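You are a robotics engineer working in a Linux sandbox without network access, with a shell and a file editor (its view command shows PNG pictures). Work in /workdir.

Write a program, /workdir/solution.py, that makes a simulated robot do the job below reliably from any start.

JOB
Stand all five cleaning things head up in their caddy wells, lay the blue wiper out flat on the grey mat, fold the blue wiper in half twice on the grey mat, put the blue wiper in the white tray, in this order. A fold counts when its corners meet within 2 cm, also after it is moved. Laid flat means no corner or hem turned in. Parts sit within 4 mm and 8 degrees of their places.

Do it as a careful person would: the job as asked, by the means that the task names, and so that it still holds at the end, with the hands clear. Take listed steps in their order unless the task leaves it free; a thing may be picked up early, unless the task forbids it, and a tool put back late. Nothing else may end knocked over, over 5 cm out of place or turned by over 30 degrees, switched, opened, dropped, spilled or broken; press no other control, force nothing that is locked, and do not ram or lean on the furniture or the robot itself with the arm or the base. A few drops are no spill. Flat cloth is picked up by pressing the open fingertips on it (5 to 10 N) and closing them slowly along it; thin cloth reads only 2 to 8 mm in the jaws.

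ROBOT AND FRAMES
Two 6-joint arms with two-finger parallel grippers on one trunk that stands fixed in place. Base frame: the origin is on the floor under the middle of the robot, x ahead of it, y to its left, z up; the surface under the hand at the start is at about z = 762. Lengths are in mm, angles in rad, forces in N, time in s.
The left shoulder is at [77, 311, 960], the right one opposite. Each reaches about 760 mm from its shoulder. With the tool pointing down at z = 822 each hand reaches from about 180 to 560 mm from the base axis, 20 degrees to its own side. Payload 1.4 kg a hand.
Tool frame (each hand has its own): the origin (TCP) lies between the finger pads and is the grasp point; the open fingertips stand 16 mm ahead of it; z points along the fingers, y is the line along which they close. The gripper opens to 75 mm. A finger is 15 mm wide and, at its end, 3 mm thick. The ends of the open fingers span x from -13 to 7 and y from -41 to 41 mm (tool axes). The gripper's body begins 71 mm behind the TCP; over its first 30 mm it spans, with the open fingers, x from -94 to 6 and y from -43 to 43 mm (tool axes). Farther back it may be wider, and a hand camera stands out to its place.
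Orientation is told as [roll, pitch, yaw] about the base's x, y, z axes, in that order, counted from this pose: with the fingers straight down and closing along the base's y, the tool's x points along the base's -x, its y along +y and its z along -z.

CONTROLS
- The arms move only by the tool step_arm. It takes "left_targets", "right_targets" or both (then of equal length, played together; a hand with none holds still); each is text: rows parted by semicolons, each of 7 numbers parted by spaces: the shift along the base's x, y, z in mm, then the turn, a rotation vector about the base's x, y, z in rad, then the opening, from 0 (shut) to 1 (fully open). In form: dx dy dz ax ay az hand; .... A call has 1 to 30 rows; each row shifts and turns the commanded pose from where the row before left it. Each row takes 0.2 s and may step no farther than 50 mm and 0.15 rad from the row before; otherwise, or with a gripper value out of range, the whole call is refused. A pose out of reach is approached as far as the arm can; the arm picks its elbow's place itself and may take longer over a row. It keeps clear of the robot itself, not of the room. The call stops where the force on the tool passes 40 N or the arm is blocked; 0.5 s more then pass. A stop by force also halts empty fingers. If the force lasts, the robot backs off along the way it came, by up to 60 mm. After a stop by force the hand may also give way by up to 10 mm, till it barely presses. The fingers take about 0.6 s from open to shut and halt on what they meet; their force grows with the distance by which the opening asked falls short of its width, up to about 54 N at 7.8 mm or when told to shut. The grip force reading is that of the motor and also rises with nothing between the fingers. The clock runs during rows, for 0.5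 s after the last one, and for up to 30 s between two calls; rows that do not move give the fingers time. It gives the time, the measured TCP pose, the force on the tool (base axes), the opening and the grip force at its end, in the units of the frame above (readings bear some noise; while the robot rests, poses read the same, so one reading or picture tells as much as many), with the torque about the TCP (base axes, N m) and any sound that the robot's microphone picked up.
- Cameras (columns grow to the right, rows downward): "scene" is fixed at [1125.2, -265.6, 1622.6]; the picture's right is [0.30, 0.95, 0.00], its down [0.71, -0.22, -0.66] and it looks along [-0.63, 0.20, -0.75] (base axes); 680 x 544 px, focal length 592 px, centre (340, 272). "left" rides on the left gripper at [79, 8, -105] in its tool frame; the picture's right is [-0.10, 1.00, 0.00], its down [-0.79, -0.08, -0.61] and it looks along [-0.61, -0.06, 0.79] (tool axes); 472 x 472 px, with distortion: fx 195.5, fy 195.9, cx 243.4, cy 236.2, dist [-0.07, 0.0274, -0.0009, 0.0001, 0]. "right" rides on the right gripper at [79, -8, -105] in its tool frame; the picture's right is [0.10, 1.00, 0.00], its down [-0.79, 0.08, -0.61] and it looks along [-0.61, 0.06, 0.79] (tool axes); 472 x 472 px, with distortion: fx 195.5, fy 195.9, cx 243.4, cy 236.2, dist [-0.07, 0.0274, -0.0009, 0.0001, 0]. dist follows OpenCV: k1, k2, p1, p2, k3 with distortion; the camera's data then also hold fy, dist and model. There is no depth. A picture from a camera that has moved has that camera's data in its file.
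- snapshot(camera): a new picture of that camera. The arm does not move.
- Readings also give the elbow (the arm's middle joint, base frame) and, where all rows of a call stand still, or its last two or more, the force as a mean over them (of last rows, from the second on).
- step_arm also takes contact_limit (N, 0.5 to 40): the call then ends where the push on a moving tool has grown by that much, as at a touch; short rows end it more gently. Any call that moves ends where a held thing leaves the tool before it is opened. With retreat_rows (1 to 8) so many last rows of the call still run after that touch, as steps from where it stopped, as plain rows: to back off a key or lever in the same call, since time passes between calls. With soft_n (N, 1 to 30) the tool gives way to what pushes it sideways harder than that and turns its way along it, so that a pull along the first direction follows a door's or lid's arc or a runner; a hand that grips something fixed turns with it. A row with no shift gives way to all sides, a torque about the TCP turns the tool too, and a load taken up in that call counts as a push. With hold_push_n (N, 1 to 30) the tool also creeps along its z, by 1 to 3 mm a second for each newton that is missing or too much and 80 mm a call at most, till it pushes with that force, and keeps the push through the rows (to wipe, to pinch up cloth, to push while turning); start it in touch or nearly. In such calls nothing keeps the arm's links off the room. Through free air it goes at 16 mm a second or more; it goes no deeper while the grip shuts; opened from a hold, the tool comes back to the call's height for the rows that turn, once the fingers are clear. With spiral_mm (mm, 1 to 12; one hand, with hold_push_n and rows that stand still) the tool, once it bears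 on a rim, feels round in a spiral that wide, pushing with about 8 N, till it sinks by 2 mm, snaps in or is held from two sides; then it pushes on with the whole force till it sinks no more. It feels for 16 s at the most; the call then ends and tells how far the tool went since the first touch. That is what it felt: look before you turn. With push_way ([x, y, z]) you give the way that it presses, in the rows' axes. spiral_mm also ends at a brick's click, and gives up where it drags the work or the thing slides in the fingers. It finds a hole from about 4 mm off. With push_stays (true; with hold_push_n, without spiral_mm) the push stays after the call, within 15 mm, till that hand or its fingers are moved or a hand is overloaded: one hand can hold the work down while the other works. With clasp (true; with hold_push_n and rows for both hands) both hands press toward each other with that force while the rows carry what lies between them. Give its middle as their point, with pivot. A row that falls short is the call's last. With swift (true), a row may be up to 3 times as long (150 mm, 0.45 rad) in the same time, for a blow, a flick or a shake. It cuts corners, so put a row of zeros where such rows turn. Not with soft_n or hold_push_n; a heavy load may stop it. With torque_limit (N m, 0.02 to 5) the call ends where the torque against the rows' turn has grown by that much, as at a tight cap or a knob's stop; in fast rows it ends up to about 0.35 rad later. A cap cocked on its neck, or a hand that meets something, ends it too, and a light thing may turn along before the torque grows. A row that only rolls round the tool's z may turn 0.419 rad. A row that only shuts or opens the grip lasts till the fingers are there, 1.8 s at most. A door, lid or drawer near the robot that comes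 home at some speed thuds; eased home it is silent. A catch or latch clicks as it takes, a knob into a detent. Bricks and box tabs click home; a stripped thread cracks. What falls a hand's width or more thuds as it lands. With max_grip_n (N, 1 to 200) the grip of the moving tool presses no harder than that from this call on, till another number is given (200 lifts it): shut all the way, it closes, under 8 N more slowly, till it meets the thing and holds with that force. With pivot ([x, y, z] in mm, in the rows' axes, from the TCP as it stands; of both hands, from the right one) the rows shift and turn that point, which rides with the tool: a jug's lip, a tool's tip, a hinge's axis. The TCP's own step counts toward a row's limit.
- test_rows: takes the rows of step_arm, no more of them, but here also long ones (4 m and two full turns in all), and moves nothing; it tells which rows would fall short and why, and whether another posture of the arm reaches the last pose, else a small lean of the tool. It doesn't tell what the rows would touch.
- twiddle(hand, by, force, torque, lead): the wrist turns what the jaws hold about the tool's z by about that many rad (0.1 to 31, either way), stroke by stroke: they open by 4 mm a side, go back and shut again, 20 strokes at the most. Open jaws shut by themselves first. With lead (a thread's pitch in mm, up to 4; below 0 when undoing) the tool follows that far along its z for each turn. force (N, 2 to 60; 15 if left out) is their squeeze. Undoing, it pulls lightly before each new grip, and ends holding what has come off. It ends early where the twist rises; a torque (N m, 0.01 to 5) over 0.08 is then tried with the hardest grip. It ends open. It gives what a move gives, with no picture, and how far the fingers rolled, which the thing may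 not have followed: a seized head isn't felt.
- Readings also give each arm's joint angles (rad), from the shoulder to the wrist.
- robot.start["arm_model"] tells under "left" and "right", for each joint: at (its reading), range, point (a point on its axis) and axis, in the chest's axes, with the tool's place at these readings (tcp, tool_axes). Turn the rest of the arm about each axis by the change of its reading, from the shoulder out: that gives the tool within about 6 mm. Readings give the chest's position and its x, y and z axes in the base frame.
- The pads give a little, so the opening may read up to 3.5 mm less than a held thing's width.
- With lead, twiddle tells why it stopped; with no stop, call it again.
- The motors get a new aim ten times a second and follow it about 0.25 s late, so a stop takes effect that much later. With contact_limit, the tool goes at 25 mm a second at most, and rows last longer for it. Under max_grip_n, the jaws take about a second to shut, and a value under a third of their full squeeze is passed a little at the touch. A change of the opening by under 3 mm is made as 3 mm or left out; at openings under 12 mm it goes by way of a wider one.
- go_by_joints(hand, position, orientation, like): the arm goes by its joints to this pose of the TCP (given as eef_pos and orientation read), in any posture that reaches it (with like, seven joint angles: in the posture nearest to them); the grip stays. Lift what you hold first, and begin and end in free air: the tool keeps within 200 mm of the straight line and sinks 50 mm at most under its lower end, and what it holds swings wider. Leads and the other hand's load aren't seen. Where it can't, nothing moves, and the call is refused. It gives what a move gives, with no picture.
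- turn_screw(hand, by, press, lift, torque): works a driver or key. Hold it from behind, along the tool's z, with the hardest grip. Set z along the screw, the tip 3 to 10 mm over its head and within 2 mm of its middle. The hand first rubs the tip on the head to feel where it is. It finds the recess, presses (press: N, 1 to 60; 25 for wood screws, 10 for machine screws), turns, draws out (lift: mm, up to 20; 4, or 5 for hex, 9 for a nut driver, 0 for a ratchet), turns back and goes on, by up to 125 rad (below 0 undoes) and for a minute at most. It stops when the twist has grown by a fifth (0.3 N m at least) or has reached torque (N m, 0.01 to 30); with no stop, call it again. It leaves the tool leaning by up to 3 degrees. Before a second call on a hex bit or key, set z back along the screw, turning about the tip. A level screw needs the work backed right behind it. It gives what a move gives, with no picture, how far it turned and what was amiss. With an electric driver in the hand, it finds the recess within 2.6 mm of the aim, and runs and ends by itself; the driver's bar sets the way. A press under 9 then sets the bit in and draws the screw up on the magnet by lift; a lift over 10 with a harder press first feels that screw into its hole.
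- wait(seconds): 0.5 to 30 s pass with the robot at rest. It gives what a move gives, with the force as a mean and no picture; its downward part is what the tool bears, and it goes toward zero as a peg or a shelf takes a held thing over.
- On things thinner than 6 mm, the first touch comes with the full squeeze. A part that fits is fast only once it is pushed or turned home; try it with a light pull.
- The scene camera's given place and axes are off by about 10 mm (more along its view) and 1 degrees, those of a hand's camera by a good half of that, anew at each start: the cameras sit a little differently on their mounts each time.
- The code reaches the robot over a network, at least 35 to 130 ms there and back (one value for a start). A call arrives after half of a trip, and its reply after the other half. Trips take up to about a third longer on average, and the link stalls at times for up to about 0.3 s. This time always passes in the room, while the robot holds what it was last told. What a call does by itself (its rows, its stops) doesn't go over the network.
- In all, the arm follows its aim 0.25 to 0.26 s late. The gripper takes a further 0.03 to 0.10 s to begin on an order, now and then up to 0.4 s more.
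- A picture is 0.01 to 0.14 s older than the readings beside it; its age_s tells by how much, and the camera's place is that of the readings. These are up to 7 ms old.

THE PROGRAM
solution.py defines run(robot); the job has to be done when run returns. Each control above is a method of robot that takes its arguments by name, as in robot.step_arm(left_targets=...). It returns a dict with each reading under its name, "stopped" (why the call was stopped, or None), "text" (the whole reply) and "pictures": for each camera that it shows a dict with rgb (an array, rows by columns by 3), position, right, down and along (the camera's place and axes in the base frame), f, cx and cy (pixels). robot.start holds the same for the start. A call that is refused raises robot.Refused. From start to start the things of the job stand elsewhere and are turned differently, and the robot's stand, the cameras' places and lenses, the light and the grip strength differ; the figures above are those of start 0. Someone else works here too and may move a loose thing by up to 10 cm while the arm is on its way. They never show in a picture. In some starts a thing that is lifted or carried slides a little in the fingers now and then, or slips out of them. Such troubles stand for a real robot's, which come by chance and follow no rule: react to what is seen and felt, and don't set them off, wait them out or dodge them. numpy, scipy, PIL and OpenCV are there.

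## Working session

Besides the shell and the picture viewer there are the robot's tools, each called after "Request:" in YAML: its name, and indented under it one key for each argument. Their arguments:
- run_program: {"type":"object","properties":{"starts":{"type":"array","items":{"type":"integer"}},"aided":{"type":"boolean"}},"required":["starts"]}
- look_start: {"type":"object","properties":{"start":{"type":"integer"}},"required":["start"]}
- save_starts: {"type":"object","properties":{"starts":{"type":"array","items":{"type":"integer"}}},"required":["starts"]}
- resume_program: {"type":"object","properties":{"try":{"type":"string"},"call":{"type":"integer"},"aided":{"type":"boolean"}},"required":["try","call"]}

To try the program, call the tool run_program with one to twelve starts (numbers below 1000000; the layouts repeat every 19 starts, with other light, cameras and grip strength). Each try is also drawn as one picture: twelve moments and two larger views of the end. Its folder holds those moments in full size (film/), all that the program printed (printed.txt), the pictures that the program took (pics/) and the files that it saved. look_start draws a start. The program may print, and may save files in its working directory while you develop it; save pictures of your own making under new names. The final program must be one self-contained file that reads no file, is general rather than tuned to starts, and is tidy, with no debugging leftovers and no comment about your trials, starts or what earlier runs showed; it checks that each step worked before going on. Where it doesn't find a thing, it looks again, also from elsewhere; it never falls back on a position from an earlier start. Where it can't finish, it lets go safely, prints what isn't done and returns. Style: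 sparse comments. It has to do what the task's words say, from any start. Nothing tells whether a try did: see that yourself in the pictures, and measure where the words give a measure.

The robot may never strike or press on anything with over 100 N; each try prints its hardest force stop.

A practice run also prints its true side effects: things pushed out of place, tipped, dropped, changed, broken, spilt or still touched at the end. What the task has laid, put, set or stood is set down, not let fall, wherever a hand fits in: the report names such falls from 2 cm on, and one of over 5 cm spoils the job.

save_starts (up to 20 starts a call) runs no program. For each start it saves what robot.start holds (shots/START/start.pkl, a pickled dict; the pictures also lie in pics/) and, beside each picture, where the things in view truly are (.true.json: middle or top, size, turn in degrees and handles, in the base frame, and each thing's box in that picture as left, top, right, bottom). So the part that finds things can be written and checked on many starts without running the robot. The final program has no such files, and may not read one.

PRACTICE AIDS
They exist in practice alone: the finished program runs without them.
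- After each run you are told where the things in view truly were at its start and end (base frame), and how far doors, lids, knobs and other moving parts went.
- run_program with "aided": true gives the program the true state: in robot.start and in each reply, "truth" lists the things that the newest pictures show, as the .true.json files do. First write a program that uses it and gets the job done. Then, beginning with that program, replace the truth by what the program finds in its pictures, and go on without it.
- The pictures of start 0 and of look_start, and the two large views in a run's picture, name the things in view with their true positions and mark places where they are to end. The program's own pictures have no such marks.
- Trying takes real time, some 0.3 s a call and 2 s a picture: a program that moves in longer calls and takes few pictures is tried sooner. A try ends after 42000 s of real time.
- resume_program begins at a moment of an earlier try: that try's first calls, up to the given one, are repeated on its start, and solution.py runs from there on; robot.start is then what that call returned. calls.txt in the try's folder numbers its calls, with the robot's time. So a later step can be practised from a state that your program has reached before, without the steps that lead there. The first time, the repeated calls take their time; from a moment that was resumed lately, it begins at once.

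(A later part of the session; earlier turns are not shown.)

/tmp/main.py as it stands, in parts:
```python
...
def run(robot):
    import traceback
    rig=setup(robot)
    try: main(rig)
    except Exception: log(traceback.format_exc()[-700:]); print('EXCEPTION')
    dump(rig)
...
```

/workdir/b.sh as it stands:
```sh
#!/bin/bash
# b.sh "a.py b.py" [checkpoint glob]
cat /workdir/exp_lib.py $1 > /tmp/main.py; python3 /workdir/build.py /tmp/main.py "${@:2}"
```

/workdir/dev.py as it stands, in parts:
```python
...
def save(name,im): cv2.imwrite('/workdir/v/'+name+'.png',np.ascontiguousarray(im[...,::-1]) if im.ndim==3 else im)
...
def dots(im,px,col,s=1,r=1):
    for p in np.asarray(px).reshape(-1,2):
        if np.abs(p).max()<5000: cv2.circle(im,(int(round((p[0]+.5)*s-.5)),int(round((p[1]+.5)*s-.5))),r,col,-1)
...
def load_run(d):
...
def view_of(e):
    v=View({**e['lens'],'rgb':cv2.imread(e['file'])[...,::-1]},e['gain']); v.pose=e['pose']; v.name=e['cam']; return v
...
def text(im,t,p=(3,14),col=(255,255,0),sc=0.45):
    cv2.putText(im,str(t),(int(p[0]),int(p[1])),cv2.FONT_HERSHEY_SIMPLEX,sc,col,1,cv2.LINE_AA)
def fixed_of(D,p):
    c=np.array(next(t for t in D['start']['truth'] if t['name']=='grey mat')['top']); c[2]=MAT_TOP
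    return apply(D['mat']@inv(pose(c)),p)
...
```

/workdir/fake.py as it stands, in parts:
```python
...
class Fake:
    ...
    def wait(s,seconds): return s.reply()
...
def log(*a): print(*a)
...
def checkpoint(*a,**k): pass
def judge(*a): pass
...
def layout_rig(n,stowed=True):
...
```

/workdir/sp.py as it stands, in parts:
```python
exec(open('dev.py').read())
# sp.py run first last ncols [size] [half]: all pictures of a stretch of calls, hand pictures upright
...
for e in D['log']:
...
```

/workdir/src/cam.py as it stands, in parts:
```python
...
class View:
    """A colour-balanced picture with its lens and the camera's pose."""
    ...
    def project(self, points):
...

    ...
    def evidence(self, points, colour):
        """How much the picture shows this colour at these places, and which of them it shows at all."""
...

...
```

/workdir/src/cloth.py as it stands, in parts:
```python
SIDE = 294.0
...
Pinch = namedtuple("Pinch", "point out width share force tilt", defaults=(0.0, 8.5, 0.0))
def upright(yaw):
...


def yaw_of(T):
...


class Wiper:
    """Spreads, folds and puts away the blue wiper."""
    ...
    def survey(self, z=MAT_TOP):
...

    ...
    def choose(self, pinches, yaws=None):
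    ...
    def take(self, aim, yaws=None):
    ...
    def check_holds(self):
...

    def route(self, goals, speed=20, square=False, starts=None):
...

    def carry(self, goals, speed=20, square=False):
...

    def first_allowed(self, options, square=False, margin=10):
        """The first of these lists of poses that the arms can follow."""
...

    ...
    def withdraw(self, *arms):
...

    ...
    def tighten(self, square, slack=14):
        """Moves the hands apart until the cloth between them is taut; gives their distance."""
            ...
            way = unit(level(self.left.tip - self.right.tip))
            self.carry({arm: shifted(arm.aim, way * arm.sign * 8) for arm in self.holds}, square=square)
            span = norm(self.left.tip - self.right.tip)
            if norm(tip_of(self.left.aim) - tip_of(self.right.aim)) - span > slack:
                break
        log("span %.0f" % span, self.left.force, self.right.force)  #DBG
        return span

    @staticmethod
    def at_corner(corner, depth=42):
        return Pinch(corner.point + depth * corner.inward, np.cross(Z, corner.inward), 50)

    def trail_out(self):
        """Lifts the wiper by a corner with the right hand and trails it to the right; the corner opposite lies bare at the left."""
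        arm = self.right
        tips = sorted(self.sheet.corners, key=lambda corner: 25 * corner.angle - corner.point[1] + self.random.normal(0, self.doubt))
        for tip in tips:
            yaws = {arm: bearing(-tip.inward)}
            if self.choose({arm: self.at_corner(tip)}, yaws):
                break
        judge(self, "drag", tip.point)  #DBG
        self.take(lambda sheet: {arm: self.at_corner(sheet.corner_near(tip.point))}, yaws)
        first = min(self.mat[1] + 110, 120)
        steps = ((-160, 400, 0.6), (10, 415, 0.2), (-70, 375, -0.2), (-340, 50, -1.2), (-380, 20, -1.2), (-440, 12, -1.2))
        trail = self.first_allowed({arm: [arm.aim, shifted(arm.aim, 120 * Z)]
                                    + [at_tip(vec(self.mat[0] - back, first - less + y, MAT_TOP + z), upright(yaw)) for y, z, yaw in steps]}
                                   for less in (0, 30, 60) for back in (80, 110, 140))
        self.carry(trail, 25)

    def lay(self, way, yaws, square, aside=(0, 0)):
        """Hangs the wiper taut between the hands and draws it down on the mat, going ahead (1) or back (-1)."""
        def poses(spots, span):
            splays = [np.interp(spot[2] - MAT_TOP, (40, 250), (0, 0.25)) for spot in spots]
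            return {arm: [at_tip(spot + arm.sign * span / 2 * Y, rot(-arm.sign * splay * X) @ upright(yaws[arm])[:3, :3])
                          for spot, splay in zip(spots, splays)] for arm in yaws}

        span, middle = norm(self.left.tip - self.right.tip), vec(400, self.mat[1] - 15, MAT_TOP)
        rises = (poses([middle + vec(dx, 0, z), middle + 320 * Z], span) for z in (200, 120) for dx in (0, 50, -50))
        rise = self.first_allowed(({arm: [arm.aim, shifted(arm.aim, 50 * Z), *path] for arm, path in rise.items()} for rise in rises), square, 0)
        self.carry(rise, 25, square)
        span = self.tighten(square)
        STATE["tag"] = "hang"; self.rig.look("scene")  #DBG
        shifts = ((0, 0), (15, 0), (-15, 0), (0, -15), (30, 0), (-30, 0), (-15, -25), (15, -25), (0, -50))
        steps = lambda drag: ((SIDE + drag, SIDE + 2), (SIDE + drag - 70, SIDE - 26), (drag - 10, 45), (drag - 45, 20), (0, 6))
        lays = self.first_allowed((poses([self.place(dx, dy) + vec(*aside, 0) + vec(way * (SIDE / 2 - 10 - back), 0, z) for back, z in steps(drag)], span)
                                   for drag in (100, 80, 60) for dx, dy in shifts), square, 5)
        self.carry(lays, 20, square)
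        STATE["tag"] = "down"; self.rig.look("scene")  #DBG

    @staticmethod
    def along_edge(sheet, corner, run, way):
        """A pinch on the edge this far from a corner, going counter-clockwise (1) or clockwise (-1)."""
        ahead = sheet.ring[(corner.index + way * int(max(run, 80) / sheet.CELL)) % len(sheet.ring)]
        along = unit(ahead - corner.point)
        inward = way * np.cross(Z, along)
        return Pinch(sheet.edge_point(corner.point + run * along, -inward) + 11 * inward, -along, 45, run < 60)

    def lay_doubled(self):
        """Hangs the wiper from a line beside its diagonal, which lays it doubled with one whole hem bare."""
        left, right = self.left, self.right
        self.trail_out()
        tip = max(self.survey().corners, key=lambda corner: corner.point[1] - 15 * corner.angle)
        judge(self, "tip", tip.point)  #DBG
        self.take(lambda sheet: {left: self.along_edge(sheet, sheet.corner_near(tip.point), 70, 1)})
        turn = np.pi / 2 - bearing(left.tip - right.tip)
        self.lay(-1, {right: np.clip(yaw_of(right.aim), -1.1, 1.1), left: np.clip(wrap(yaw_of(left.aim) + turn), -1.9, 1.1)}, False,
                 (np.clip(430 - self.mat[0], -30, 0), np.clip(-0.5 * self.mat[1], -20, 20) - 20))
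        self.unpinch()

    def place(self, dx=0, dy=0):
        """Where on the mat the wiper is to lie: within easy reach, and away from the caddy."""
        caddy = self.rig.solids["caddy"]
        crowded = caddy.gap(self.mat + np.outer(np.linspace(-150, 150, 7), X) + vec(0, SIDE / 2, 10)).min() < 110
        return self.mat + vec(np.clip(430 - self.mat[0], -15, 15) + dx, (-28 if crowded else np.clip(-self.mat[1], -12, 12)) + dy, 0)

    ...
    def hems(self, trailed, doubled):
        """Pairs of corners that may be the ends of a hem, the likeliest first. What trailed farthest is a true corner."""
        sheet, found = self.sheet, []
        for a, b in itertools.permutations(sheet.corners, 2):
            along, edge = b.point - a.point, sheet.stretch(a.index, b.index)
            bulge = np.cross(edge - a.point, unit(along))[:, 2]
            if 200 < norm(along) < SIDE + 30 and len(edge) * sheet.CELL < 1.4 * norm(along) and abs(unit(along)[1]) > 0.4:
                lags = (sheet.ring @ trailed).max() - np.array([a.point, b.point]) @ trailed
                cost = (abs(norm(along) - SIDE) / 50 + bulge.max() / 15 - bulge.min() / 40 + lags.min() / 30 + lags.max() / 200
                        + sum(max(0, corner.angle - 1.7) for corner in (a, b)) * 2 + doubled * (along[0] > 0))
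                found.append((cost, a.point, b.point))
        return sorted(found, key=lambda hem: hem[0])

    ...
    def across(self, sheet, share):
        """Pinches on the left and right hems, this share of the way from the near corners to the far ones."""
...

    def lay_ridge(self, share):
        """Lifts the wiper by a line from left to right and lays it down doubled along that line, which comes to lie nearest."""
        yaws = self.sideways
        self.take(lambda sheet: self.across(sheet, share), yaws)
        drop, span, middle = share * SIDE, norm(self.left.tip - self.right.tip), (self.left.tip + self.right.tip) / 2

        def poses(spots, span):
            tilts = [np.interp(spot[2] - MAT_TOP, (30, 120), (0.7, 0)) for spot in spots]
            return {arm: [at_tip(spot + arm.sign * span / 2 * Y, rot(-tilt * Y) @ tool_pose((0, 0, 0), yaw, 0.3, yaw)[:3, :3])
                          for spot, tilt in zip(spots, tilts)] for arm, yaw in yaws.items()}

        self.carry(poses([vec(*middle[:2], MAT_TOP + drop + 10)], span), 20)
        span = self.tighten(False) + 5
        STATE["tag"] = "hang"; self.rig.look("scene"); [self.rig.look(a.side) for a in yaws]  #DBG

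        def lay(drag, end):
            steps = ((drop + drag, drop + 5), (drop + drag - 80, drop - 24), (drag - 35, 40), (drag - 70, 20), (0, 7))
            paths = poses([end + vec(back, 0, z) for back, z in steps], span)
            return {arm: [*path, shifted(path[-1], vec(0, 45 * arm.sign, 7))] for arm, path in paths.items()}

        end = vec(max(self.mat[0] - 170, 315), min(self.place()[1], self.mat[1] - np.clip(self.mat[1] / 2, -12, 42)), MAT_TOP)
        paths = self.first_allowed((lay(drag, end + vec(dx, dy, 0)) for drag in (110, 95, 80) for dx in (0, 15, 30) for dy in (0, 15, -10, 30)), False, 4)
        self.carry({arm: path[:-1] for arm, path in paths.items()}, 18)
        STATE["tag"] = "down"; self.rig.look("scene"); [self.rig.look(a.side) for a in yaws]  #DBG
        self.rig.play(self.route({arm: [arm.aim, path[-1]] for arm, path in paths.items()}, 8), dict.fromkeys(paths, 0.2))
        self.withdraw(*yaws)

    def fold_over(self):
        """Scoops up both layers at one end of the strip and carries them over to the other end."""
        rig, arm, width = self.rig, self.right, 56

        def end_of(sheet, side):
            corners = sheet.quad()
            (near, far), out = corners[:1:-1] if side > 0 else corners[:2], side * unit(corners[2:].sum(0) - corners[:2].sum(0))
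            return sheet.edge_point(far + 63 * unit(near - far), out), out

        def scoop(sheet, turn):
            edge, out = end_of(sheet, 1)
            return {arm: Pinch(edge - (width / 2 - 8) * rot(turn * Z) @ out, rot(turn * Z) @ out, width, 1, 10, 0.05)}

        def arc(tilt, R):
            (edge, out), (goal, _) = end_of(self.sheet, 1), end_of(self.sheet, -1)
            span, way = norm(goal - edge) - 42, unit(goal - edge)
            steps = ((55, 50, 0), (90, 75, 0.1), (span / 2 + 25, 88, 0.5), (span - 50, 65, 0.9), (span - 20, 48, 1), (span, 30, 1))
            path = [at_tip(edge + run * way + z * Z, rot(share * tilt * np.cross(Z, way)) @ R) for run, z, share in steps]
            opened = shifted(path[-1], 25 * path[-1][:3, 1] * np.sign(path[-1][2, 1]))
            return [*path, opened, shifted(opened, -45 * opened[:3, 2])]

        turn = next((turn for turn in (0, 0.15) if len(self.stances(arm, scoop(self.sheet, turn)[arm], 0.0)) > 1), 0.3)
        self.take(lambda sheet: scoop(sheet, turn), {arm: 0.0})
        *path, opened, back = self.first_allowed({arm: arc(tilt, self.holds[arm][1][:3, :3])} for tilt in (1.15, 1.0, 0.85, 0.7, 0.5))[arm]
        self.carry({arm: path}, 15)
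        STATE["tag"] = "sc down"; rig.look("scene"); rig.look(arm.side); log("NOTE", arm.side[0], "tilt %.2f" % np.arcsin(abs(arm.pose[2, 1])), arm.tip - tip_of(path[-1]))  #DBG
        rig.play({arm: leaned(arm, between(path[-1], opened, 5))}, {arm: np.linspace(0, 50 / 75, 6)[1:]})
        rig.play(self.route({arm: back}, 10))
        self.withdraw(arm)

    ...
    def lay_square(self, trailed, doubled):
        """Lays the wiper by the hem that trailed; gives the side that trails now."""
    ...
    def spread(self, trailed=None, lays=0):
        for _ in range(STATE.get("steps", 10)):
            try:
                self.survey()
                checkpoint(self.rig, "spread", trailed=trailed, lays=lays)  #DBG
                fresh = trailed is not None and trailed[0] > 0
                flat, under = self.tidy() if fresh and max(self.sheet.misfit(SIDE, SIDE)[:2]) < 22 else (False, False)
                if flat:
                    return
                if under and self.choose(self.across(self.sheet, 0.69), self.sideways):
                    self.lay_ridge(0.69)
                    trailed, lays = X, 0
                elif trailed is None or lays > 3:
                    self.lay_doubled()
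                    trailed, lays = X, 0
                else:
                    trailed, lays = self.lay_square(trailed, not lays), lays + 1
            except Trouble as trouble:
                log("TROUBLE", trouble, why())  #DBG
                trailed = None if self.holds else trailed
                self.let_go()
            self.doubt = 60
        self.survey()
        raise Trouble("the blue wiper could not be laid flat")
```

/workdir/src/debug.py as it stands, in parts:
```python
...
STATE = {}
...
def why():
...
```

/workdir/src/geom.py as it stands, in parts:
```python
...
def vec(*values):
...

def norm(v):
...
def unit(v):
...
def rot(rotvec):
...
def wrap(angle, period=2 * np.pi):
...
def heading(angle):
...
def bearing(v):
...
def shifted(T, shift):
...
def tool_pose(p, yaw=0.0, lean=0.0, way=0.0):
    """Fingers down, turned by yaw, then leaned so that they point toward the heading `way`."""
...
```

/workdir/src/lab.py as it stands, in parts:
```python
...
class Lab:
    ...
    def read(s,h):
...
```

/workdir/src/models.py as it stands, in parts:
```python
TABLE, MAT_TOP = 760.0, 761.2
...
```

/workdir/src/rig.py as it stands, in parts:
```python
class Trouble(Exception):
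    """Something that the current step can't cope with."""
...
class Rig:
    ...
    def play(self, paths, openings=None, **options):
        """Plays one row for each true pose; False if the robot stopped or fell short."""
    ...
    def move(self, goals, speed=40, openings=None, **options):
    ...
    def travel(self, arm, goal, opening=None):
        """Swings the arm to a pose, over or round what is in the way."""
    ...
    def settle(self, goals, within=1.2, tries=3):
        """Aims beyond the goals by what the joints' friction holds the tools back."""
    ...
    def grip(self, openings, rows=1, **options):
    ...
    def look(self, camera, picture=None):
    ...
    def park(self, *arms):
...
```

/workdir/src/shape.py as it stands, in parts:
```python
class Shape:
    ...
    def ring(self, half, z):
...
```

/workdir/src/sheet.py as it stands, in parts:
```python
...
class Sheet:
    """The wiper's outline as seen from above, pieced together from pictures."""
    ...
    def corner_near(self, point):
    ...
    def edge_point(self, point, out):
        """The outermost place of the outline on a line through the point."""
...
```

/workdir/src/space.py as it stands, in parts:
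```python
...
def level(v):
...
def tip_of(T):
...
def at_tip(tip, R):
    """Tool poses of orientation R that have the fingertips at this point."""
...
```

```bash
cd /workdir && cp src/cloth.py old/cloth_s12.py && python3 - <<'EOF'
import re
s=open('src/cloth.py').read()
def cut(s,first,last):
    a=s.index(first); b=s.index(last,a); return s[:a],s[b:]
# hang_up / catch instead of trail_out
a,b=cut(s,"    @staticmethod\n    def at_corner","    def lay(self")
s=a+'''    @staticmethod
    def along_edge(sheet, corner):
        """A pinch on the edge, a little way counter-clockwise from a corner."""
        along = unit(sheet.ring[(corner.index + 45) % len(sheet.ring)] - corner.point)
        inward = np.cross(Z, along)
        return Pinch(sheet.edge_point(corner.point + 75 * along, -inward) + 16 * inward, -along, 54)

    def hang_up(self):
        """Lifts the wiper high with the right hand, by its edge, so that no corner is crushed."""
        arm = self.right
        for tip in sorted(self.sheet.corners, key=lambda corner: 25 * corner.angle - corner.point[1] + self.random.normal(0, self.doubt)):
            pinch = self.along_edge(self.sheet, tip)
            yaws = {arm: bearing(np.cross(pinch.out, Z))}
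            if self.choose({arm: pinch}, yaws):
                break
        judge(self, "drag", tip.point)  #DBG
        self.take(lambda sheet: {arm: self.along_edge(sheet, sheet.corner_near(tip.point))}, yaws)
        yaw, top = yaw_of(arm.aim), vec(420, -110, MAT_TOP + 480)
        self.carry({arm: [shifted(arm.aim, 100 * Z), at_tip((arm.tip + top) / 2 + 80 * Z, upright(wrap(yaw) / 2)), at_tip(top, upright(0.6))]}, 30)

    def lowest(self, views):
        """The middle of the hanging wiper just above its lowest point, carved out of the pictures."""
        top, ticks = self.right.tip, np.arange(-140, 141, 4.0)
        grid = np.stack(np.meshgrid(top[0] + ticks, top[1] + ticks, np.arange(MAT_TOP + 20, top[2] - 120, 4.0), indexing="ij"), -1)
        blue, shown = (np.array(column) for column in zip(*(view.evidence(grid, "wiper") for view in views)))
        labels, count = ndimage.label(((blue > 0.4) | ~shown).all(0) & (shown.sum(0) > 1), np.ones((3, 3, 3)))
        if not count:
            raise Trouble("the hanging wiper isn't in sight")
        points = grid[labels == 1 + np.bincount(labels.ravel())[1:].argmax()]
        low = points[:, 2].min()
        return vec(*points[points[:, 2] < low + 30, :2].mean(0), low + 18)

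    def catch(self):
        """Takes the lowest corner of the hanging wiper in the left hand."""
        rig, arm, views, spot = self.rig, self.left, [], self.right.tip - 340 * Z
        facing = lambda way, back: at_tip(spot - back * heading(way), tool_pose((0, 0, 0), way, 1.3, way)[:3, :3])
        STATE["tag"] = "air"  #DBG
        for way, back in ((-1.9, 130), (-1.15, 130), (-1.57, 75)):
            rig.travel(arm, facing(way, back), 1.0)
            rig.wait(0.5)
            views.append(rig.look(arm.side))
            spot = self.lowest(views) if len(views) > 1 else spot
        rig.look("scene"); log("NOTE tip", (spot - self.right.tip).round(), (own_corners(rig) - spot).round().astype(int).tolist())  #DBG
        rig.move({arm: facing(way, 55)}, 20)
        rig.settle({arm: facing(way, 55)}, 3, 1)
        rig.move({arm: shifted(arm.aim, 77 * heading(way))}, 14)
        rig.look(arm.side)  #DBG
        rig.grip({arm: 0.0}, 6)
        rig.look(arm.side); log("NOTE caught", arm.gap, (own_corners(rig) - arm.tip).round().astype(int).tolist() if rig.look("scene") else "")  #DBG
        self.holds[arm] = None
        self.check_holds()

'''+b
a,b=cut(s,"    @staticmethod\n    def along_edge(sheet, corner, run, way)","    def place(")
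s=a+b
a,b=cut(s,"    def lay_ridge(","    def fold_over(")
s=a+'''    def lay_doubled(self, drop, span, middle):
        """Hangs the wiper taut from a line between the hands and lays it down doubled along that line, which comes to lie nearest."""
        yaws = self.sideways

        def poses(spots, span):
            tilts = [np.interp(spot[2] - MAT_TOP, (30, 120), (0.7, 0)) for spot in spots]
            return {arm: [at_tip(spot + arm.sign * span / 2 * Y, rot(-tilt * Y) @ tool_pose((0, 0, 0), yaw, 0.3, yaw)[:3, :3])
                          for spot, tilt in zip(spots, tilts)] for arm, yaw in yaws.items()}

        def lay(drag, end):
            steps = ((drop + drag, drop + 5), (drop + drag - 80, drop - 24), (drag - 35, 40), (drag - 70, 20), (0, 7))
            paths = poses([end + vec(back, 0, z) for back, z in steps], span)
            return {arm: [*path, shifted(path[-1], vec(0, 45 * arm.sign, 7))] for arm, path in paths.items()}

        self.carry(poses([middle], span), 20)
        span = self.tighten(False) + 5
        STATE["tag"] = "hang"; self.rig.look("scene"); [self.rig.look(a.side) for a in yaws]  #DBG
        end = vec(max(self.mat[0] - 170, 315), min(self.place()[1], self.mat[1] - np.clip(self.mat[1] / 2, -12, 42)), MAT_TOP)
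        paths = self.first_allowed((lay(drag, end + vec(dx, dy, 0)) for drag in (110, 95, 80, 60) for dx in (0, 15, 30) for dy in (0, 15, -10, 30, -30, -55)), False, 4)
        self.carry({arm: path[:-1] for arm, path in paths.items()}, 18)
        STATE["tag"] = "down"; self.rig.look("scene"); [self.rig.look(a.side) for a in yaws]  #DBG
        self.rig.play(self.route({arm: [arm.aim, path[-1]] for arm, path in paths.items()}, 8), dict.fromkeys(paths, 0.2))
        self.withdraw(*yaws)

    def lay_ridge(self, share):
        self.take(lambda sheet: self.across(sheet, share), self.sideways)
        self.lay_doubled(share * SIDE, norm(self.left.tip - self.right.tip), level(self.left.tip + self.right.tip) / 2 + (MAT_TOP + share * SIDE + 10) * Z)

    def lay_slanting(self):
        """Doubles the wiper along a line beside its diagonal, which leaves one whole hem bare."""
        self.hang_up()
        self.catch()
        self.lay_doubled(240, norm(self.left.tip - self.right.tip) - 20, vec(440, self.mat[1] / 2 - 20, MAT_TOP + 290))

'''+b
s=s.replace("""                        + sum(max(0, corner.angle - 1.7) for corner in (a, b)) * 2 + doubled * (along[0] > 0))""",
"""                        + sum(max(0, abs(corner.angle - 1.55) - 0.15) for corner in (a, b)) * 2 + doubled * (along[0] < 0))""")
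s=s.replace("                    self.lay_doubled()\n","                    self.lay_slanting()\n")
open('src/cloth.py','w').write(s)
EOF
cat > exp_a.py <<'EOF'
def main(rig):
    w = Wiper(rig); w.survey()
    try:
        w.lay_slanting(); w.survey(); checkpoint(rig, 'doubled'); w.lay_square(X, True); w.survey(); checkpoint(rig, 'square')
    except Trouble as t: log('TROUBLE', t, why())
EOF
cat > /tmp/t.py <<'EOF'
exec(open('fake.py').read())
STATE['tag']=''
own_corners=lambda rig: np.zeros((4,3))
for n in range(19):
    rig=layout_rig(n,False); w=Wiper(rig); rig.park(); rig.robot.taut=335
    v=View(rig.robot.start['pictures']['scene']); w.sheet=Sheet(v)
    w.lowest=lambda views: rig.right.tip-345*Z
    import builtins; log=lambda *a:None
    try: w.lay_slanting(); print(n,'ok',rig.robot.t,end='; ')
    except Trouble as t: print(n,t,why())
EOF
python3 /tmp/t.py; ./b.sh exp_a.py
```

```text
0 ok 48.6; 1 there is no room for the left arm l reach 0.09 1/15 j3 beam 97 room 23 gel bottle apart 193
2 ok 50.4; 3 ok 50.00000000000001; 4 ok 50.6; 5 ok 50.6; 6 ok 51.20000000000001; 7 ok 50.60000000000001; 8 ok 49.20000000000001; 9 ok 50.60000000000001; 10 ok 49.4; 11 ok 50.00000000000001; 12 ok 49.400000000000006; 13 ok 50.800000000000004; 14 ok 50.60000000000001; 15 ok 49.400000000000006; 16 ok 51.0; 17 ok 51.0; 18 ok 49.800000000000004; 
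```

Request:
run_program:
  starts: [0,2,3,5,7,9,10,13]
  aided: true

```text
start 0: the program ran to its end; ended at 133 s after 90 calls; force stops 0; side effects: esd wiper is still touched; picture: runs/054_start0/film.png
truly, at the start (base frame, mm): cleaning caddy middle [390.0, 441.0, 778.0], turned -166.0 degrees; alcohol dispenser middle [415.0, 206.0, 806.0], turned 11.0 degrees; swab tube middle [405.0, 326.0, 803.0], turned 45.0 degrees; flux pen middle [266.0, 281.0, 767.0], turned 1.0 degrees; board brush middle [335.0, 279.0, 776.0], turned 3.0 degrees; cleaning gel bottle middle [536.0, 252.0, 804.0], turned 68.0 degrees; blue wiper middle [356.0, -339.0, 783.0], its own corners [[290.0, -286.0, 769.0], [348.0, -405.0, 761.0], [368.0, -409.0, 761.0], [383.0, -223.0, 763.0]], 27% lying open; grey mat top [455.0, -50.0, 762.0], turned -90.0 degrees; wiper tray top [600.0, -375.0, 764.0], turned -90.0 degrees; white tray middle [600.0, -375.0, 772.0], turned -90.0 degrees
truly, at the end (base frame, mm): cleaning caddy middle [390.0, 441.0, 778.0], turned -166.0 degrees; alcohol dispenser middle [415.0, 206.0, 806.0], turned 11.0 degrees; swab tube middle [405.0, 326.0, 803.0], turned 45.0 degrees; flux pen middle [266.0, 281.0, 767.0], turned 1.0 degrees; board brush middle [335.0, 279.0, 776.0], turned 3.0 degrees; cleaning gel bottle middle [536.0, 252.0, 804.0], turned 68.0 degrees; blue wiper middle [452.0, -75.0, 1033.0], its own corners [[477.0, -124.0, 903.0], [455.0, 105.0, 1018.0], [465.0, -10.0, 957.0], [395.0, -185.0, 1024.0]], 22% lying open; grey mat top [455.0, -50.0, 762.0], turned -90.0 degrees; wiper tray top [600.0, -375.0, 764.0], turned -90.0 degrees; white tray middle [600.0, -375.0, 772.0], turned -90.0 degrees

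start 2: the program ran to its end; ended at 130 s after 80 calls; force stops 0; side effects: esd wiper is still touched; picture: runs/054_start2/film.png
truly, at the start (base frame, mm): cleaning caddy middle [511.0, 219.0, 779.0], turned 111.0 degrees; alcohol dispenser middle [398.0, 198.0, 806.0], turned 71.0 degrees; swab tube middle [390.0, 267.0, 803.0], turned -8.0 degrees; flux pen middle [243.0, 273.0, 777.0], turned -3.0 degrees; board brush middle [286.0, 275.0, 776.0], turned 0.0 degrees; cleaning gel bottle middle [275.0, 395.0, 804.0], turned 141.0 degrees; blue wiper middle [301.0, -392.0, 778.0], its own corners [[234.0, -342.0, 761.0], [266.0, -470.0, 788.0], [317.0, -462.0, 772.0], [351.0, -276.0, 761.0]], 30% lying open; grey mat top [405.0, -50.0, 762.0], turned -90.0 degrees; wiper tray top [571.0, -380.0, 764.0], turned -95.0 degrees; white tray middle [571.0, -380.0, 772.0], turned -95.0 degrees
truly, at the end (base frame, mm): cleaning caddy middle [511.0, 219.0, 779.0], turned 111.0 degrees; alcohol dispenser middle [398.0, 198.0, 806.0], turned 71.0 degrees; swab tube middle [390.0, 267.0, 803.0], turned -8.0 degrees; flux pen middle [243.0, 273.0, 777.0], turned -3.0 degrees; board brush middle [286.0, 275.0, 776.0], turned 0.0 degrees; cleaning gel bottle middle [275.0, 395.0, 804.0], turned 141.0 degrees; blue wiper middle [436.0, -119.0, 1231.0], its own corners [[385.0, -152.0, 1107.0], [469.0, -145.0, 1113.0], [468.0, -154.0, 1215.0], [423.0, -121.0, 1207.0]], 11% lying open; grey mat top [405.0, -50.0, 762.0], turned -90.0 degrees; wiper tray top [571.0, -380.0, 764.0], turned -95.0 degrees

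start 3: the program ran to its end; ended at 114 s after 80 calls; force stops 0; side effects: esd wiper is still touched; picture: runs/054_start3/film.png
truly, at the start (base frame, mm): cleaning caddy middle [514.0, 508.0, 778.0], turned 103.0 degrees; alcohol dispenser middle [524.0, 282.0, 806.0], turned -141.0 degrees; swab tube middle [414.0, 513.0, 803.0], turned -1.0 degrees; flux pen middle [347.0, 408.0, 767.0], turned 15.0 degrees; board brush middle [293.0, 379.0, 776.0], turned 3.0 degrees; cleaning gel bottle middle [409.0, 344.0, 804.0], turned 85.0 degrees; blue wiper middle [289.0, -260.0, 779.0], its own corners [[230.0, -208.0, 761.0], [260.0, -343.0, 761.0], [331.0, -325.0, 774.0], [337.0, -153.0, 761.0]], 27% lying open; grey mat top [405.0, 50.0, 762.0], turned -90.0 degrees; wiper tray top [628.0, -277.0, 764.0], turned -88.0 degrees
truly, at the end (base frame, mm): cleaning caddy middle [514.0, 508.0, 778.0], turned 103.0 degrees; alcohol dispenser middle [524.0, 282.0, 806.0], turned -141.0 degrees; swab tube middle [414.0, 513.0, 803.0], turned -1.0 degrees; flux pen middle [347.0, 408.0, 767.0], turned 15.0 degrees; board brush middle [293.0, 379.0, 776.0], turned 3.0 degrees; cleaning gel bottle middle [409.0, 344.0, 804.0], turned 85.0 degrees; blue wiper middle [445.0, -128.0, 1109.0], its own corners [[443.0, -123.0, 1046.0], [437.0, -182.0, 934.0], [442.0, -110.0, 1003.0], [429.0, -92.0, 1200.0]], 17% lying open; grey mat top [405.0, 50.0, 762.0], turned -90.0 degrees; wiper tray top [628.0, -277.0, 764.0], turned -88.0 degrees; white tray middle [628.0, -277.0, 772.0], turned -88.0 degrees

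start 5: the program ran to its end; ended at 123 s after 82 calls; force stops 0; side effects: esd wiper is still touched; picture: runs/054_start5/film.png
truly, at the start (base frame, mm): cleaning caddy middle [617.0, 363.0, 778.0], turned 118.0 degrees; alcohol dispenser middle [532.0, 200.0, 808.0], turned 84.0 degrees; swab tube middle [348.0, 455.0, 803.0], turned -98.0 degrees; flux pen middle [433.0, 408.0, 767.0], turned 12.0 degrees; board brush middle [386.0, 326.0, 776.0], turned 0.0 degrees; cleaning gel bottle middle [488.0, 325.0, 804.0], turned 19.0 degrees; blue wiper middle [406.0, -305.0, 781.0], its own corners [[349.0, -243.0, 763.0], [373.0, -376.0, 776.0], [420.0, -378.0, 782.0], [451.0, -212.0, 761.0]], 26% lying open; grey mat top [505.0, 0.0, 762.0], turned -90.0 degrees; wiper tray top [650.0, -325.0, 764.0], turned -90.0 degrees
truly, at the end (base frame, mm): cleaning caddy middle [617.0, 363.0, 778.0], turned 118.0 degrees; alcohol dispenser middle [532.0, 200.0, 808.0], turned 84.0 degrees; swab tube middle [348.0, 455.0, 803.0], turned -98.0 degrees; flux pen middle [433.0, 408.0, 767.0], turned 12.0 degrees; board brush middle [386.0, 326.0, 776.0], turned 0.0 degrees; cleaning gel bottle middle [488.0, 325.0, 804.0], turned 19.0 degrees; blue wiper middle [443.0, -116.0, 1125.0], its own corners [[413.0, -121.0, 1121.0], [473.0, -126.0, 967.0], [426.0, -138.0, 979.0], [411.0, -113.0, 1183.0]], 10% lying open; grey mat top [505.0, 0.0, 762.0], turned -90.0 degrees; wiper tray top [650.0, -325.0, 764.0], turned -90.0 degrees; white tray middle [650.0, -325.0, 772.0], turned -90.0 degrees

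start 7: the program ran to its end; ended at 212 s after 131 calls; force stops 0; side effects: none; picture: runs/054_start7/film.png
truly, at the start (base frame, mm): cleaning caddy middle [527.0, 471.0, 778.0], turned -147.0 degrees; alcohol dispenser middle [405.0, 338.0, 806.0], turned -57.0 degrees; swab tube middle [371.0, 465.0, 803.0], turned -90.0 degrees; flux pen middle [244.0, 432.0, 777.0], turned 0.0 degrees; board brush middle [288.0, 425.0, 776.0], turned -3.0 degrees; cleaning gel bottle middle [229.0, 342.0, 804.0], turned -93.0 degrees; blue wiper middle [313.0, -239.0, 779.0], its own corners [[264.0, -199.0, 761.0], [279.0, -318.0, 770.0], [318.0, -296.0, 789.0], [380.0, -165.0, 761.0]], 27% lying open; grey mat top [405.0, 100.0, 762.0], turned -90.0 degrees; wiper tray top [618.0, -209.0, 764.0], turned -77.0 degrees; white tray middle [618.0, -209.0, 772.0], turned -77.0 degrees
truly, at the end (base frame, mm): cleaning caddy middle [527.0, 471.0, 778.0], turned -147.0 degrees; alcohol dispenser middle [405.0, 338.0, 806.0], turned -57.0 degrees; swab tube middle [371.0, 465.0, 803.0], turned -90.0 degrees; flux pen middle [244.0, 432.0, 777.0], turned 0.0 degrees; board brush middle [288.0, 425.0, 776.0], turned -3.0 degrees; cleaning gel bottle middle [229.0, 342.0, 804.0], turned -93.0 degrees; blue wiper middle [424.0, 100.0, 765.0], its own corners [[337.0, 230.0, 763.0], [569.0, 227.0, 763.0], [568.0, 1.0, 764.0], [291.0, 82.0, 763.0]], 70% lying open; grey mat top [405.0, 100.0, 762.0], turned -90.0 degrees; wiper tray top [618.0, -209.0, 764.0], turned -77.0 degrees

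start 9: the program ran to its end; ended at 121 s after 82 calls; force stops 0; side effects: esd wiper is still touched; picture: runs/054_start9/film.png
truly, at the start (base frame, mm): cleaning caddy middle [579.0, 476.0, 778.0], turned 77.0 degrees; alcohol dispenser middle [437.0, 350.0, 806.0], turned -117.0 degrees; swab tube middle [455.0, 484.0, 803.0], turned -92.0 degrees; flux pen middle [294.0, 432.0, 777.0], turned 0.0 degrees; board brush middle [336.0, 426.0, 776.0], turned 0.0 degrees; cleaning gel bottle middle [435.0, 537.0, 804.0], turned -179.0 degrees; blue wiper middle [342.0, -263.0, 778.0], its own corners [[303.0, -215.0, 766.0], [286.0, -331.0, 761.0], [356.0, -329.0, 803.0], [406.0, -142.0, 761.0]], 32% lying open; grey mat top [455.0, 100.0, 762.0], turned -90.0 degrees; wiper tray top [611.0, -238.0, 764.0], turned -89.0 degrees
truly, at the end (base frame, mm): cleaning caddy middle [579.0, 476.0, 778.0], turned 77.0 degrees; alcohol dispenser middle [437.0, 350.0, 806.0], turned -117.0 degrees; swab tube middle [455.0, 484.0, 803.0], turned -92.0 degrees; flux pen middle [294.0, 432.0, 777.0], turned 0.0 degrees; board brush middle [336.0, 426.0, 776.0], turned 0.0 degrees; cleaning gel bottle middle [435.0, 537.0, 804.0], turned -179.0 degrees; blue wiper middle [434.0, -100.0, 1110.0], its own corners [[417.0, -99.0, 1047.0], [463.0, -149.0, 936.0], [440.0, -103.0, 1010.0], [422.0, -77.0, 1191.0]], 14% lying open; grey mat top [455.0, 100.0, 762.0], turned -90.0 degrees; wiper tray top [611.0, -238.0, 764.0], turned -89.0 degrees; white tray middle [611.0, -238.0, 772.0], turned -89.0 degrees

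start 10: the program ran to its end; ended at 126 s after 86 calls; force stops 0; side effects: esd wiper is still touched; picture: runs/054_start10/film.png
truly, at the start (base frame, mm): cleaning caddy middle [661.0, 266.0, 779.0], turned 94.0 degrees; alcohol dispenser middle [456.0, 257.0, 806.0], turned -16.0 degrees; swab tube middle [484.0, 482.0, 803.0], turned 68.0 degrees; flux pen middle [294.0, 332.0, 777.0], turned 0.0 degrees; board brush middle [344.0, 331.0, 776.0], turned 5.0 degrees; cleaning gel bottle middle [520.0, 406.0, 804.0], turned 41.0 degrees; blue wiper middle [315.0, -343.0, 777.0], its own corners [[275.0, -294.0, 761.0], [264.0, -423.0, 761.0], [301.0, -407.0, 786.0], [389.0, -263.0, 761.0]], 28% lying open; grey mat top [455.0, 0.0, 762.0], turned -90.0 degrees; wiper tray top [613.0, -331.0, 764.0], turned -87.0 degrees; white tray middle [613.0, -331.0, 772.0], turned -87.0 degrees
truly, at the end (base frame, mm): cleaning caddy middle [661.0, 266.0, 779.0], turned 94.0 degrees; alcohol dispenser middle [456.0, 257.0, 806.0], turned -16.0 degrees; swab tube middle [484.0, 482.0, 803.0], turned 68.0 degrees; flux pen middle [294.0, 332.0, 777.0], turned 0.0 degrees; board brush middle [344.0, 331.0, 776.0], turned 5.0 degrees; cleaning gel bottle middle [520.0, 406.0, 804.0], turned 41.0 degrees; blue wiper middle [447.0, -25.0, 1071.0], its own corners [[436.0, 80.0, 1038.0], [444.0, 74.0, 1048.0], [443.0, 18.0, 1091.0], [419.0, -98.0, 1005.0]], 11% lying open; grey mat top [455.0, 0.0, 762.0], turned -90.0 degrees; wiper tray top [613.0, -331.0, 764.0], turned -87.0 degrees; white tray middle [613.0, -331.0, 772.0], turned -87.0 degrees

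start 13: the program ran to its end; ended at 201 s after 133 calls; force stops 0; side effects: none; picture: runs/054_start13/film.png
truly, at the start (base frame, mm): cleaning caddy middle [658.0, 316.0, 778.0], turned -65.0 degrees; alcohol dispenser middle [515.0, 245.0, 806.0], turned -79.0 degrees; swab tube middle [537.0, 345.0, 803.0], turned 89.0 degrees; flux pen middle [469.0, 361.0, 767.0], turned -5.0 degrees; board brush middle [381.0, 330.0, 776.0], turned -2.0 degrees; cleaning gel bottle middle [382.0, 481.0, 804.0], turned 139.0 degrees; blue wiper middle [385.0, -301.0, 778.0], its own corners [[336.0, -234.0, 761.0], [346.0, -344.0, 770.0], [442.0, -408.0, 760.0], [436.0, -193.0, 763.0]], 35% lying open; grey mat top [505.0, 0.0, 762.0], turned -90.0 degrees; wiper tray top [698.0, -326.0, 764.0], turned -97.0 degrees
truly, at the end (base frame, mm): cleaning caddy middle [658.0, 316.0, 778.0], turned -65.0 degrees; alcohol dispenser middle [515.0, 245.0, 806.0], turned -79.0 degrees; swab tube middle [537.0, 345.0, 803.0], turned 89.0 degrees; flux pen middle [469.0, 361.0, 767.0], turned -5.0 degrees; board brush middle [381.0, 330.0, 776.0], turned -2.0 degrees; cleaning gel bottle middle [382.0, 481.0, 804.0], turned 139.0 degrees; blue wiper middle [491.0, -24.0, 764.0], its own corners [[644.0, -160.0, 763.0], [628.0, 132.0, 763.0], [349.0, 120.0, 763.0], [351.0, -171.0, 763.0]], 96% lying open; grey mat top [505.0, 0.0, 762.0], turned -90.0 degrees; wiper tray top [698.0, -326.0, 764.0], turned -97.0 degrees
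```

```bash
cd /workdir && for s in 0 2 3 5 7 9 10 13; do echo == $s; grep -h -E "NOTE|TROUBLE|span|GAP|Error" runs/054_start$s/dbg.txt | cut -c1-170; done; cat > sa.py <<'EOF'
exec(open('dev.py').read())
# sa.py run : hanging pictures, a row for each start
ims=[]; S=int(sys.argv[2]) if len(sys.argv)>2 else 190; N=8
for d in sorted(glob.glob('runs/'+sys.argv[1]),key=lambda d:int(d.split('start')[1])):
  D=load_run(d); row=[]
  for e in D['log']:
    if e['tag'] not in ('air','pressed','lifted','hang') or (e['tag']=='hang' and e['cam']!='scene') or len(row)>=N: continue
    v=view_of(e); w=next((x for x in e['truth'] if x['name']=='blue wiper'),None)
    if e['tag']=='air' and e['cam']=='scene' and row and row[-1][1]==5: continue
    if e['tag'] in('pressed','lifted'): c=v.project(tip_of(e['tools'][e['cam']])).astype(int); h=90
    elif w: P=v.project(fixed_of(D,np.array(w['own_corners']))); c=((P.max(0)+P.min(0))/2).astype(int); h=int(np.clip(np.abs(P-c).max()+25,70,170))
    else: c=np.array([236,236]); h=200
    c=np.clip(c,h,[v.width-h,v.height-h]); im=cv2.resize(np.clip(v.image[c[1]-h:c[1]+h,c[0]-h:c[0]+h]*1.2,0,255).astype(np.uint8),(S,S),interpolation=cv2.INTER_AREA)
    if w and e['tag'] in ('air','hang'):
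        P=(v.project(fixed_of(D,np.array(w['own_corners'])))-c+h)*S/2/h
    else: P=[]
    if e['cam']!='scene': im=np.ascontiguousarray(im[::-1,::-1]); P=[S-p for p in P]
    for k,p in enumerate(P): dots(im,p,(255,0,0),r=2); text(im,k,np.clip(p+3,-99,999),(255,60,60),0.4)
    text(im,f"{d.split('start')[1]} {e['n']} {e['cam'][0]}"); row.append((im,len(row)))
  ims+=[r[0] for r in row]+[row[0][0]*0]*(N-len(row))
save('a',grid(ims,N))
EOF
rm -f v/a.png; python3 sa.py '054_*'
```

```text
== 0
[92 #63] lifted right GAP 2.2
[112 #74] NOTE tip [   0.   32. -250.] [[68, -54, 100], [-2, -41, -28], [61, -1, 42], [6, 13, 206]]
[122 #80] NOTE caught 1.9 [[69, -32, 97], [14, -24, -29], [58, 26, 40], [4, 34, 204]]
[132 #87] span 306 [ 2.2 -2.9  0.9] [3.3 2.5 3.2]
[132 #90] TROUBLE there is no room to lay the blue wiper down r reach -0.07 10/14 j2 beam 46 room 46 alcohol dispenser; l reach 0.12 0/14 j2 beam 46 room 46 alcohol dispe
== 2
[101 #63] lifted right GAP 1.7
[122 #74] NOTE tip [  -4.   -9. -130.] [[2, -30, -12], [69, 8, -2], [65, -16, 99], [23, 37, 81]]
[130 #80] NOTE caught 31.4 [[-23, -14, -4], [61, -6, 3], [60, -15, 105], [14, 18, 97]]
[130 #80] TROUBLE there is no room to carry the blue wiper r reach 0.13 19/20 j3 beam 329 room 140 alcohol dispenser; l reach 0.21 19/20 j3 beam 291 room 140 alcohol disp
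== 3
[88 #63] lifted right GAP 1.8
[108 #74] NOTE tip [  24.   39. -288.] [[-2, -31, 95], [-8, -91, -17], [-3, -18, 52], [-16, 0, 249]]
[114 #80] NOTE caught 0.0 [[-3, -10, 94], [-9, -69, -18], [-3, 3, 51], [-16, 21, 248]]
[114 #80] TROUBLE the fingers don't hold the blue wiper l reach 0.38 3/4 j4 beam 133 room 133 alcohol dispenser apart 193
== 5
[95 #65] lifted right GAP 2.2
[116 #76] NOTE tip [  38.   79. -265.] [[-42, -81, 146], [19, -86, -8], [-30, -103, 4], [-44, -73, 208]]
[122 #82] NOTE caught 0.0 [[-42, -61, 145], [18, -66, -9], [-29, -78, 3], [-44, -53, 207]]
[122 #82] TROUBLE the fingers don't hold the blue wiper l reach 0.31 3/4 j4 beam 139 room 139 alcohol dispenser apart 205
== 7
[90 #63] lifted right GAP 1.4
[109 #74] NOTE tip [  13.   18. -233.] [[-22, 16, 31], [-32, -49, -42], [58, 22, 37], [-29, -14, 160]]
[120 #80] NOTE caught 1.8 [[-3, 65, 33], [-2, -1, -46], [38, 13, 28], [-36, 6, 164]]
[131 #88] span 307 [ 0.7 -1.4  0.8] [0.8 2.3 1.5]
[170 #113] lifted right GAP 1.4
[170 #114] lifted left GAP 1.8
[180 #120] span 221 [ 0.3 -2.5  0.9] [1.9 4.6 1.7]
== 9
[90 #64] lifted right GAP 2.0
[109 #75] NOTE tip [  47.   61. -292.] [[-41, -55, 100], [3, -103, -12], [-18, -59, 63], [-36, -35, 244]]
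[121 #82] NOTE caught 0.0 [[-40, -36, 100], [6, -86, -11], [-17, -40, 63], [-35, -14, 244]]
[121 #82] TROUBLE the fingers don't hold the blue wiper l reach 0.35 3/4 j4 beam 142 room 140 alcohol dispenser apart 197
== 10
[89 #64] lifted right GAP 1.9
[109 #75] NOTE tip [  26.   25. -168.] [[-24, -12, -32], [29, -7, -19], [34, -16, 80], [-39, -19, 116]]
[120 #81] NOTE caught 2.9 [[-4, 15, -31], [5, 18, -18], [26, 2, 77], [-42, -1, 117]]
[126 #83] span 147 [ 3.3 -4.2  1.8] [1.  3.1 1.8]
[126 #86] TROUBLE there is no room to lay the blue wiper down r reach 0.12 13/14 j2 beam 46 room 46 alcohol dispenser; l reach 0.32 0/14 j2 beam 46 room 46 alcohol dispen
== 13
[88 #63] lifted right GAP 2.2
[107 #74] NOTE tip [  59.   55. -254.] [[-50, -58, 101], [1, -70, -18], [-51, -44, 30], [-45, -31, 203]]
[118 #80] NOTE caught 1.6 [[-53, -32, 99], [-5, -46, -23], [-52, -26, 24], [-42, -12, 199]]
[130 #89] span 352 [ 1.3 -2.   1. ] [2.4 1.6 2.3]
[173 #116] lifted right GAP 2.2
[173 #117] lifted left GAP 1.6
[180 #121] span 220 [ 0.7 -3.7  1.1] [0.4 2.8 1.8]
```

View /workdir/v/a.png

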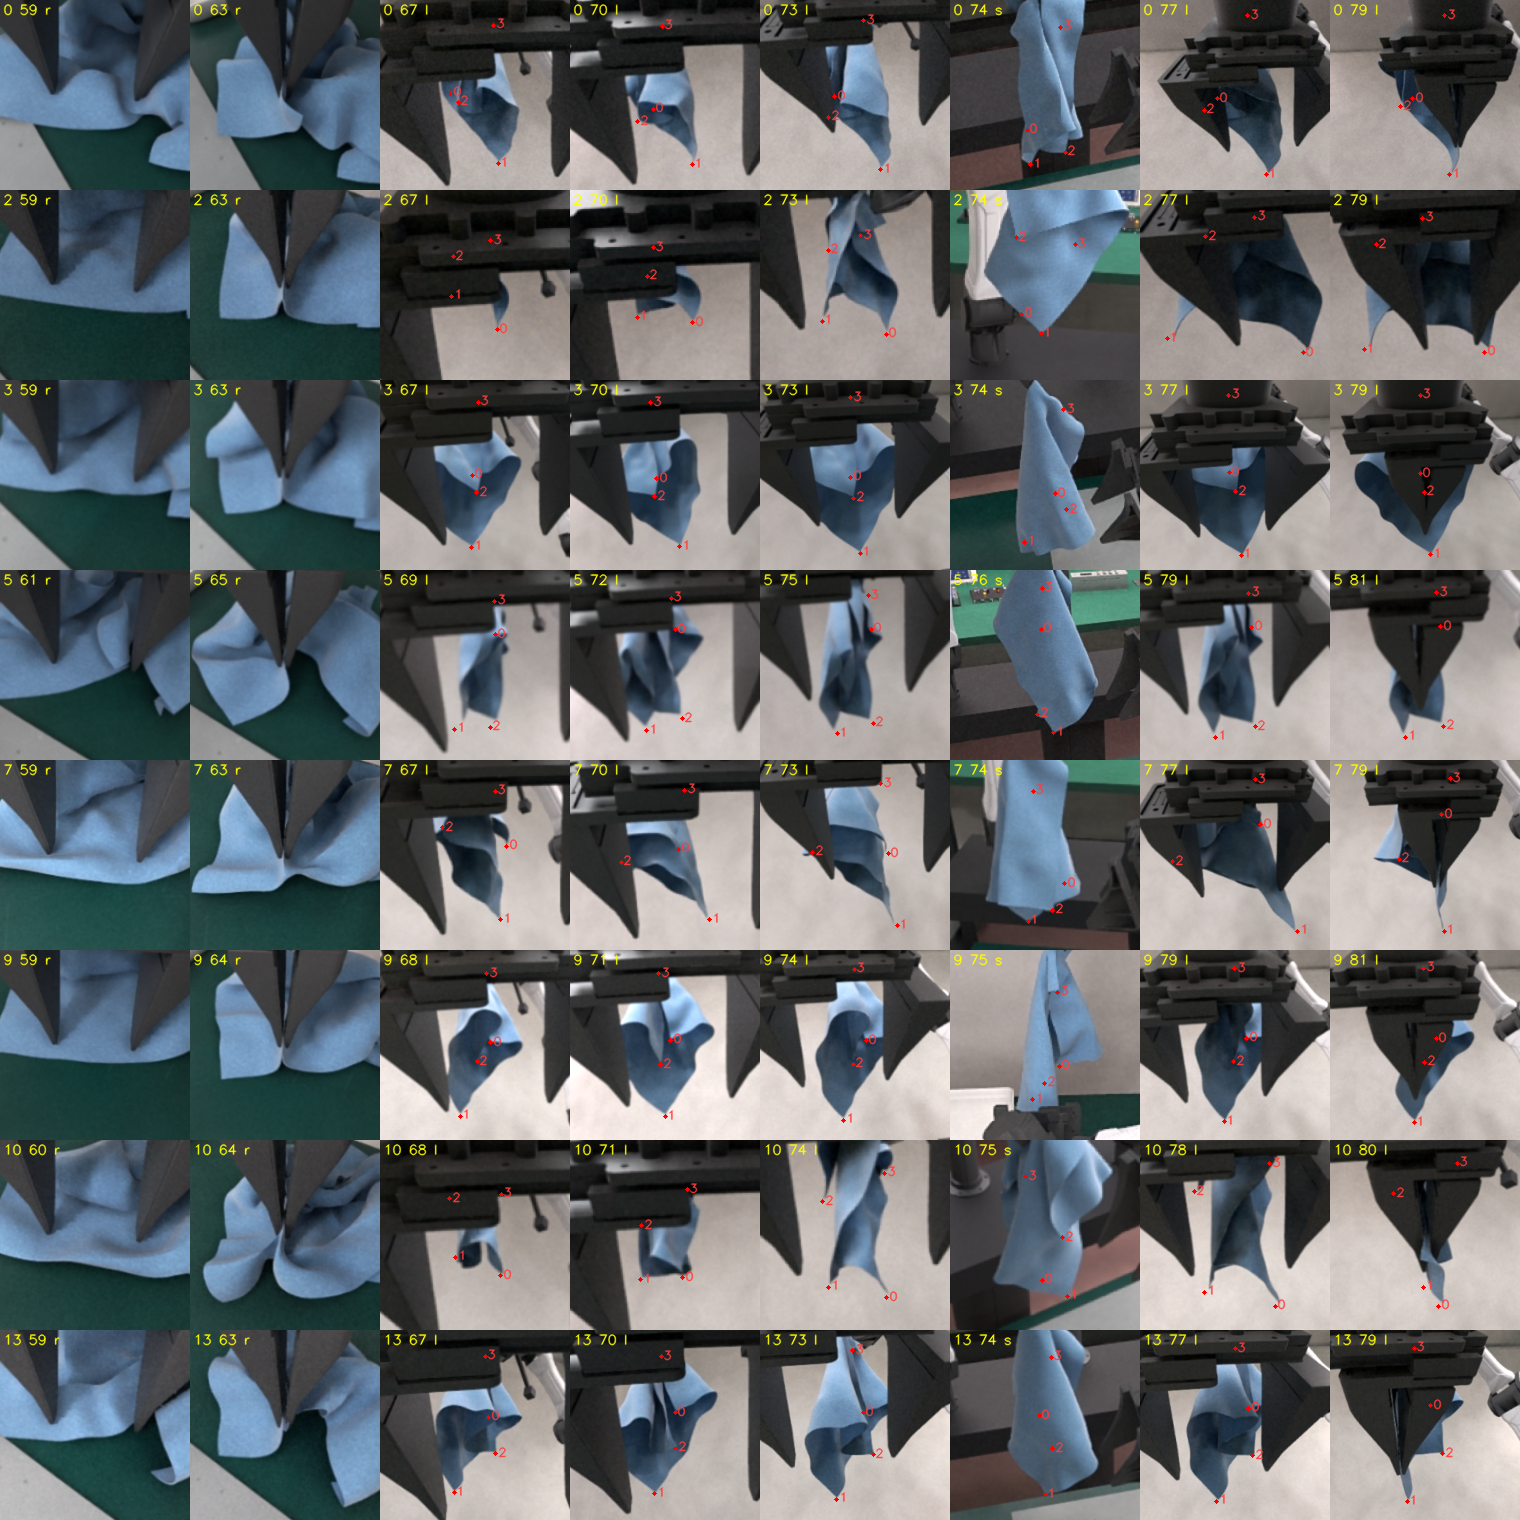

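```bash
cd /workdir && rm -f v/a.png; python3 - <<'EOF'
import subprocess,cv2,numpy as np
ims=[]
for s in (13,7):
    subprocess.run(f"TAGS=survey,hang,down,pressed python3 sp.py 054_start{s} 84 140 7 215",shell=True); ims.append(cv2.imread('v/a.png')[:430])
cv2.imwrite('v/a.png',np.vstack(ims))
EOF
```

```text
(no output)
```

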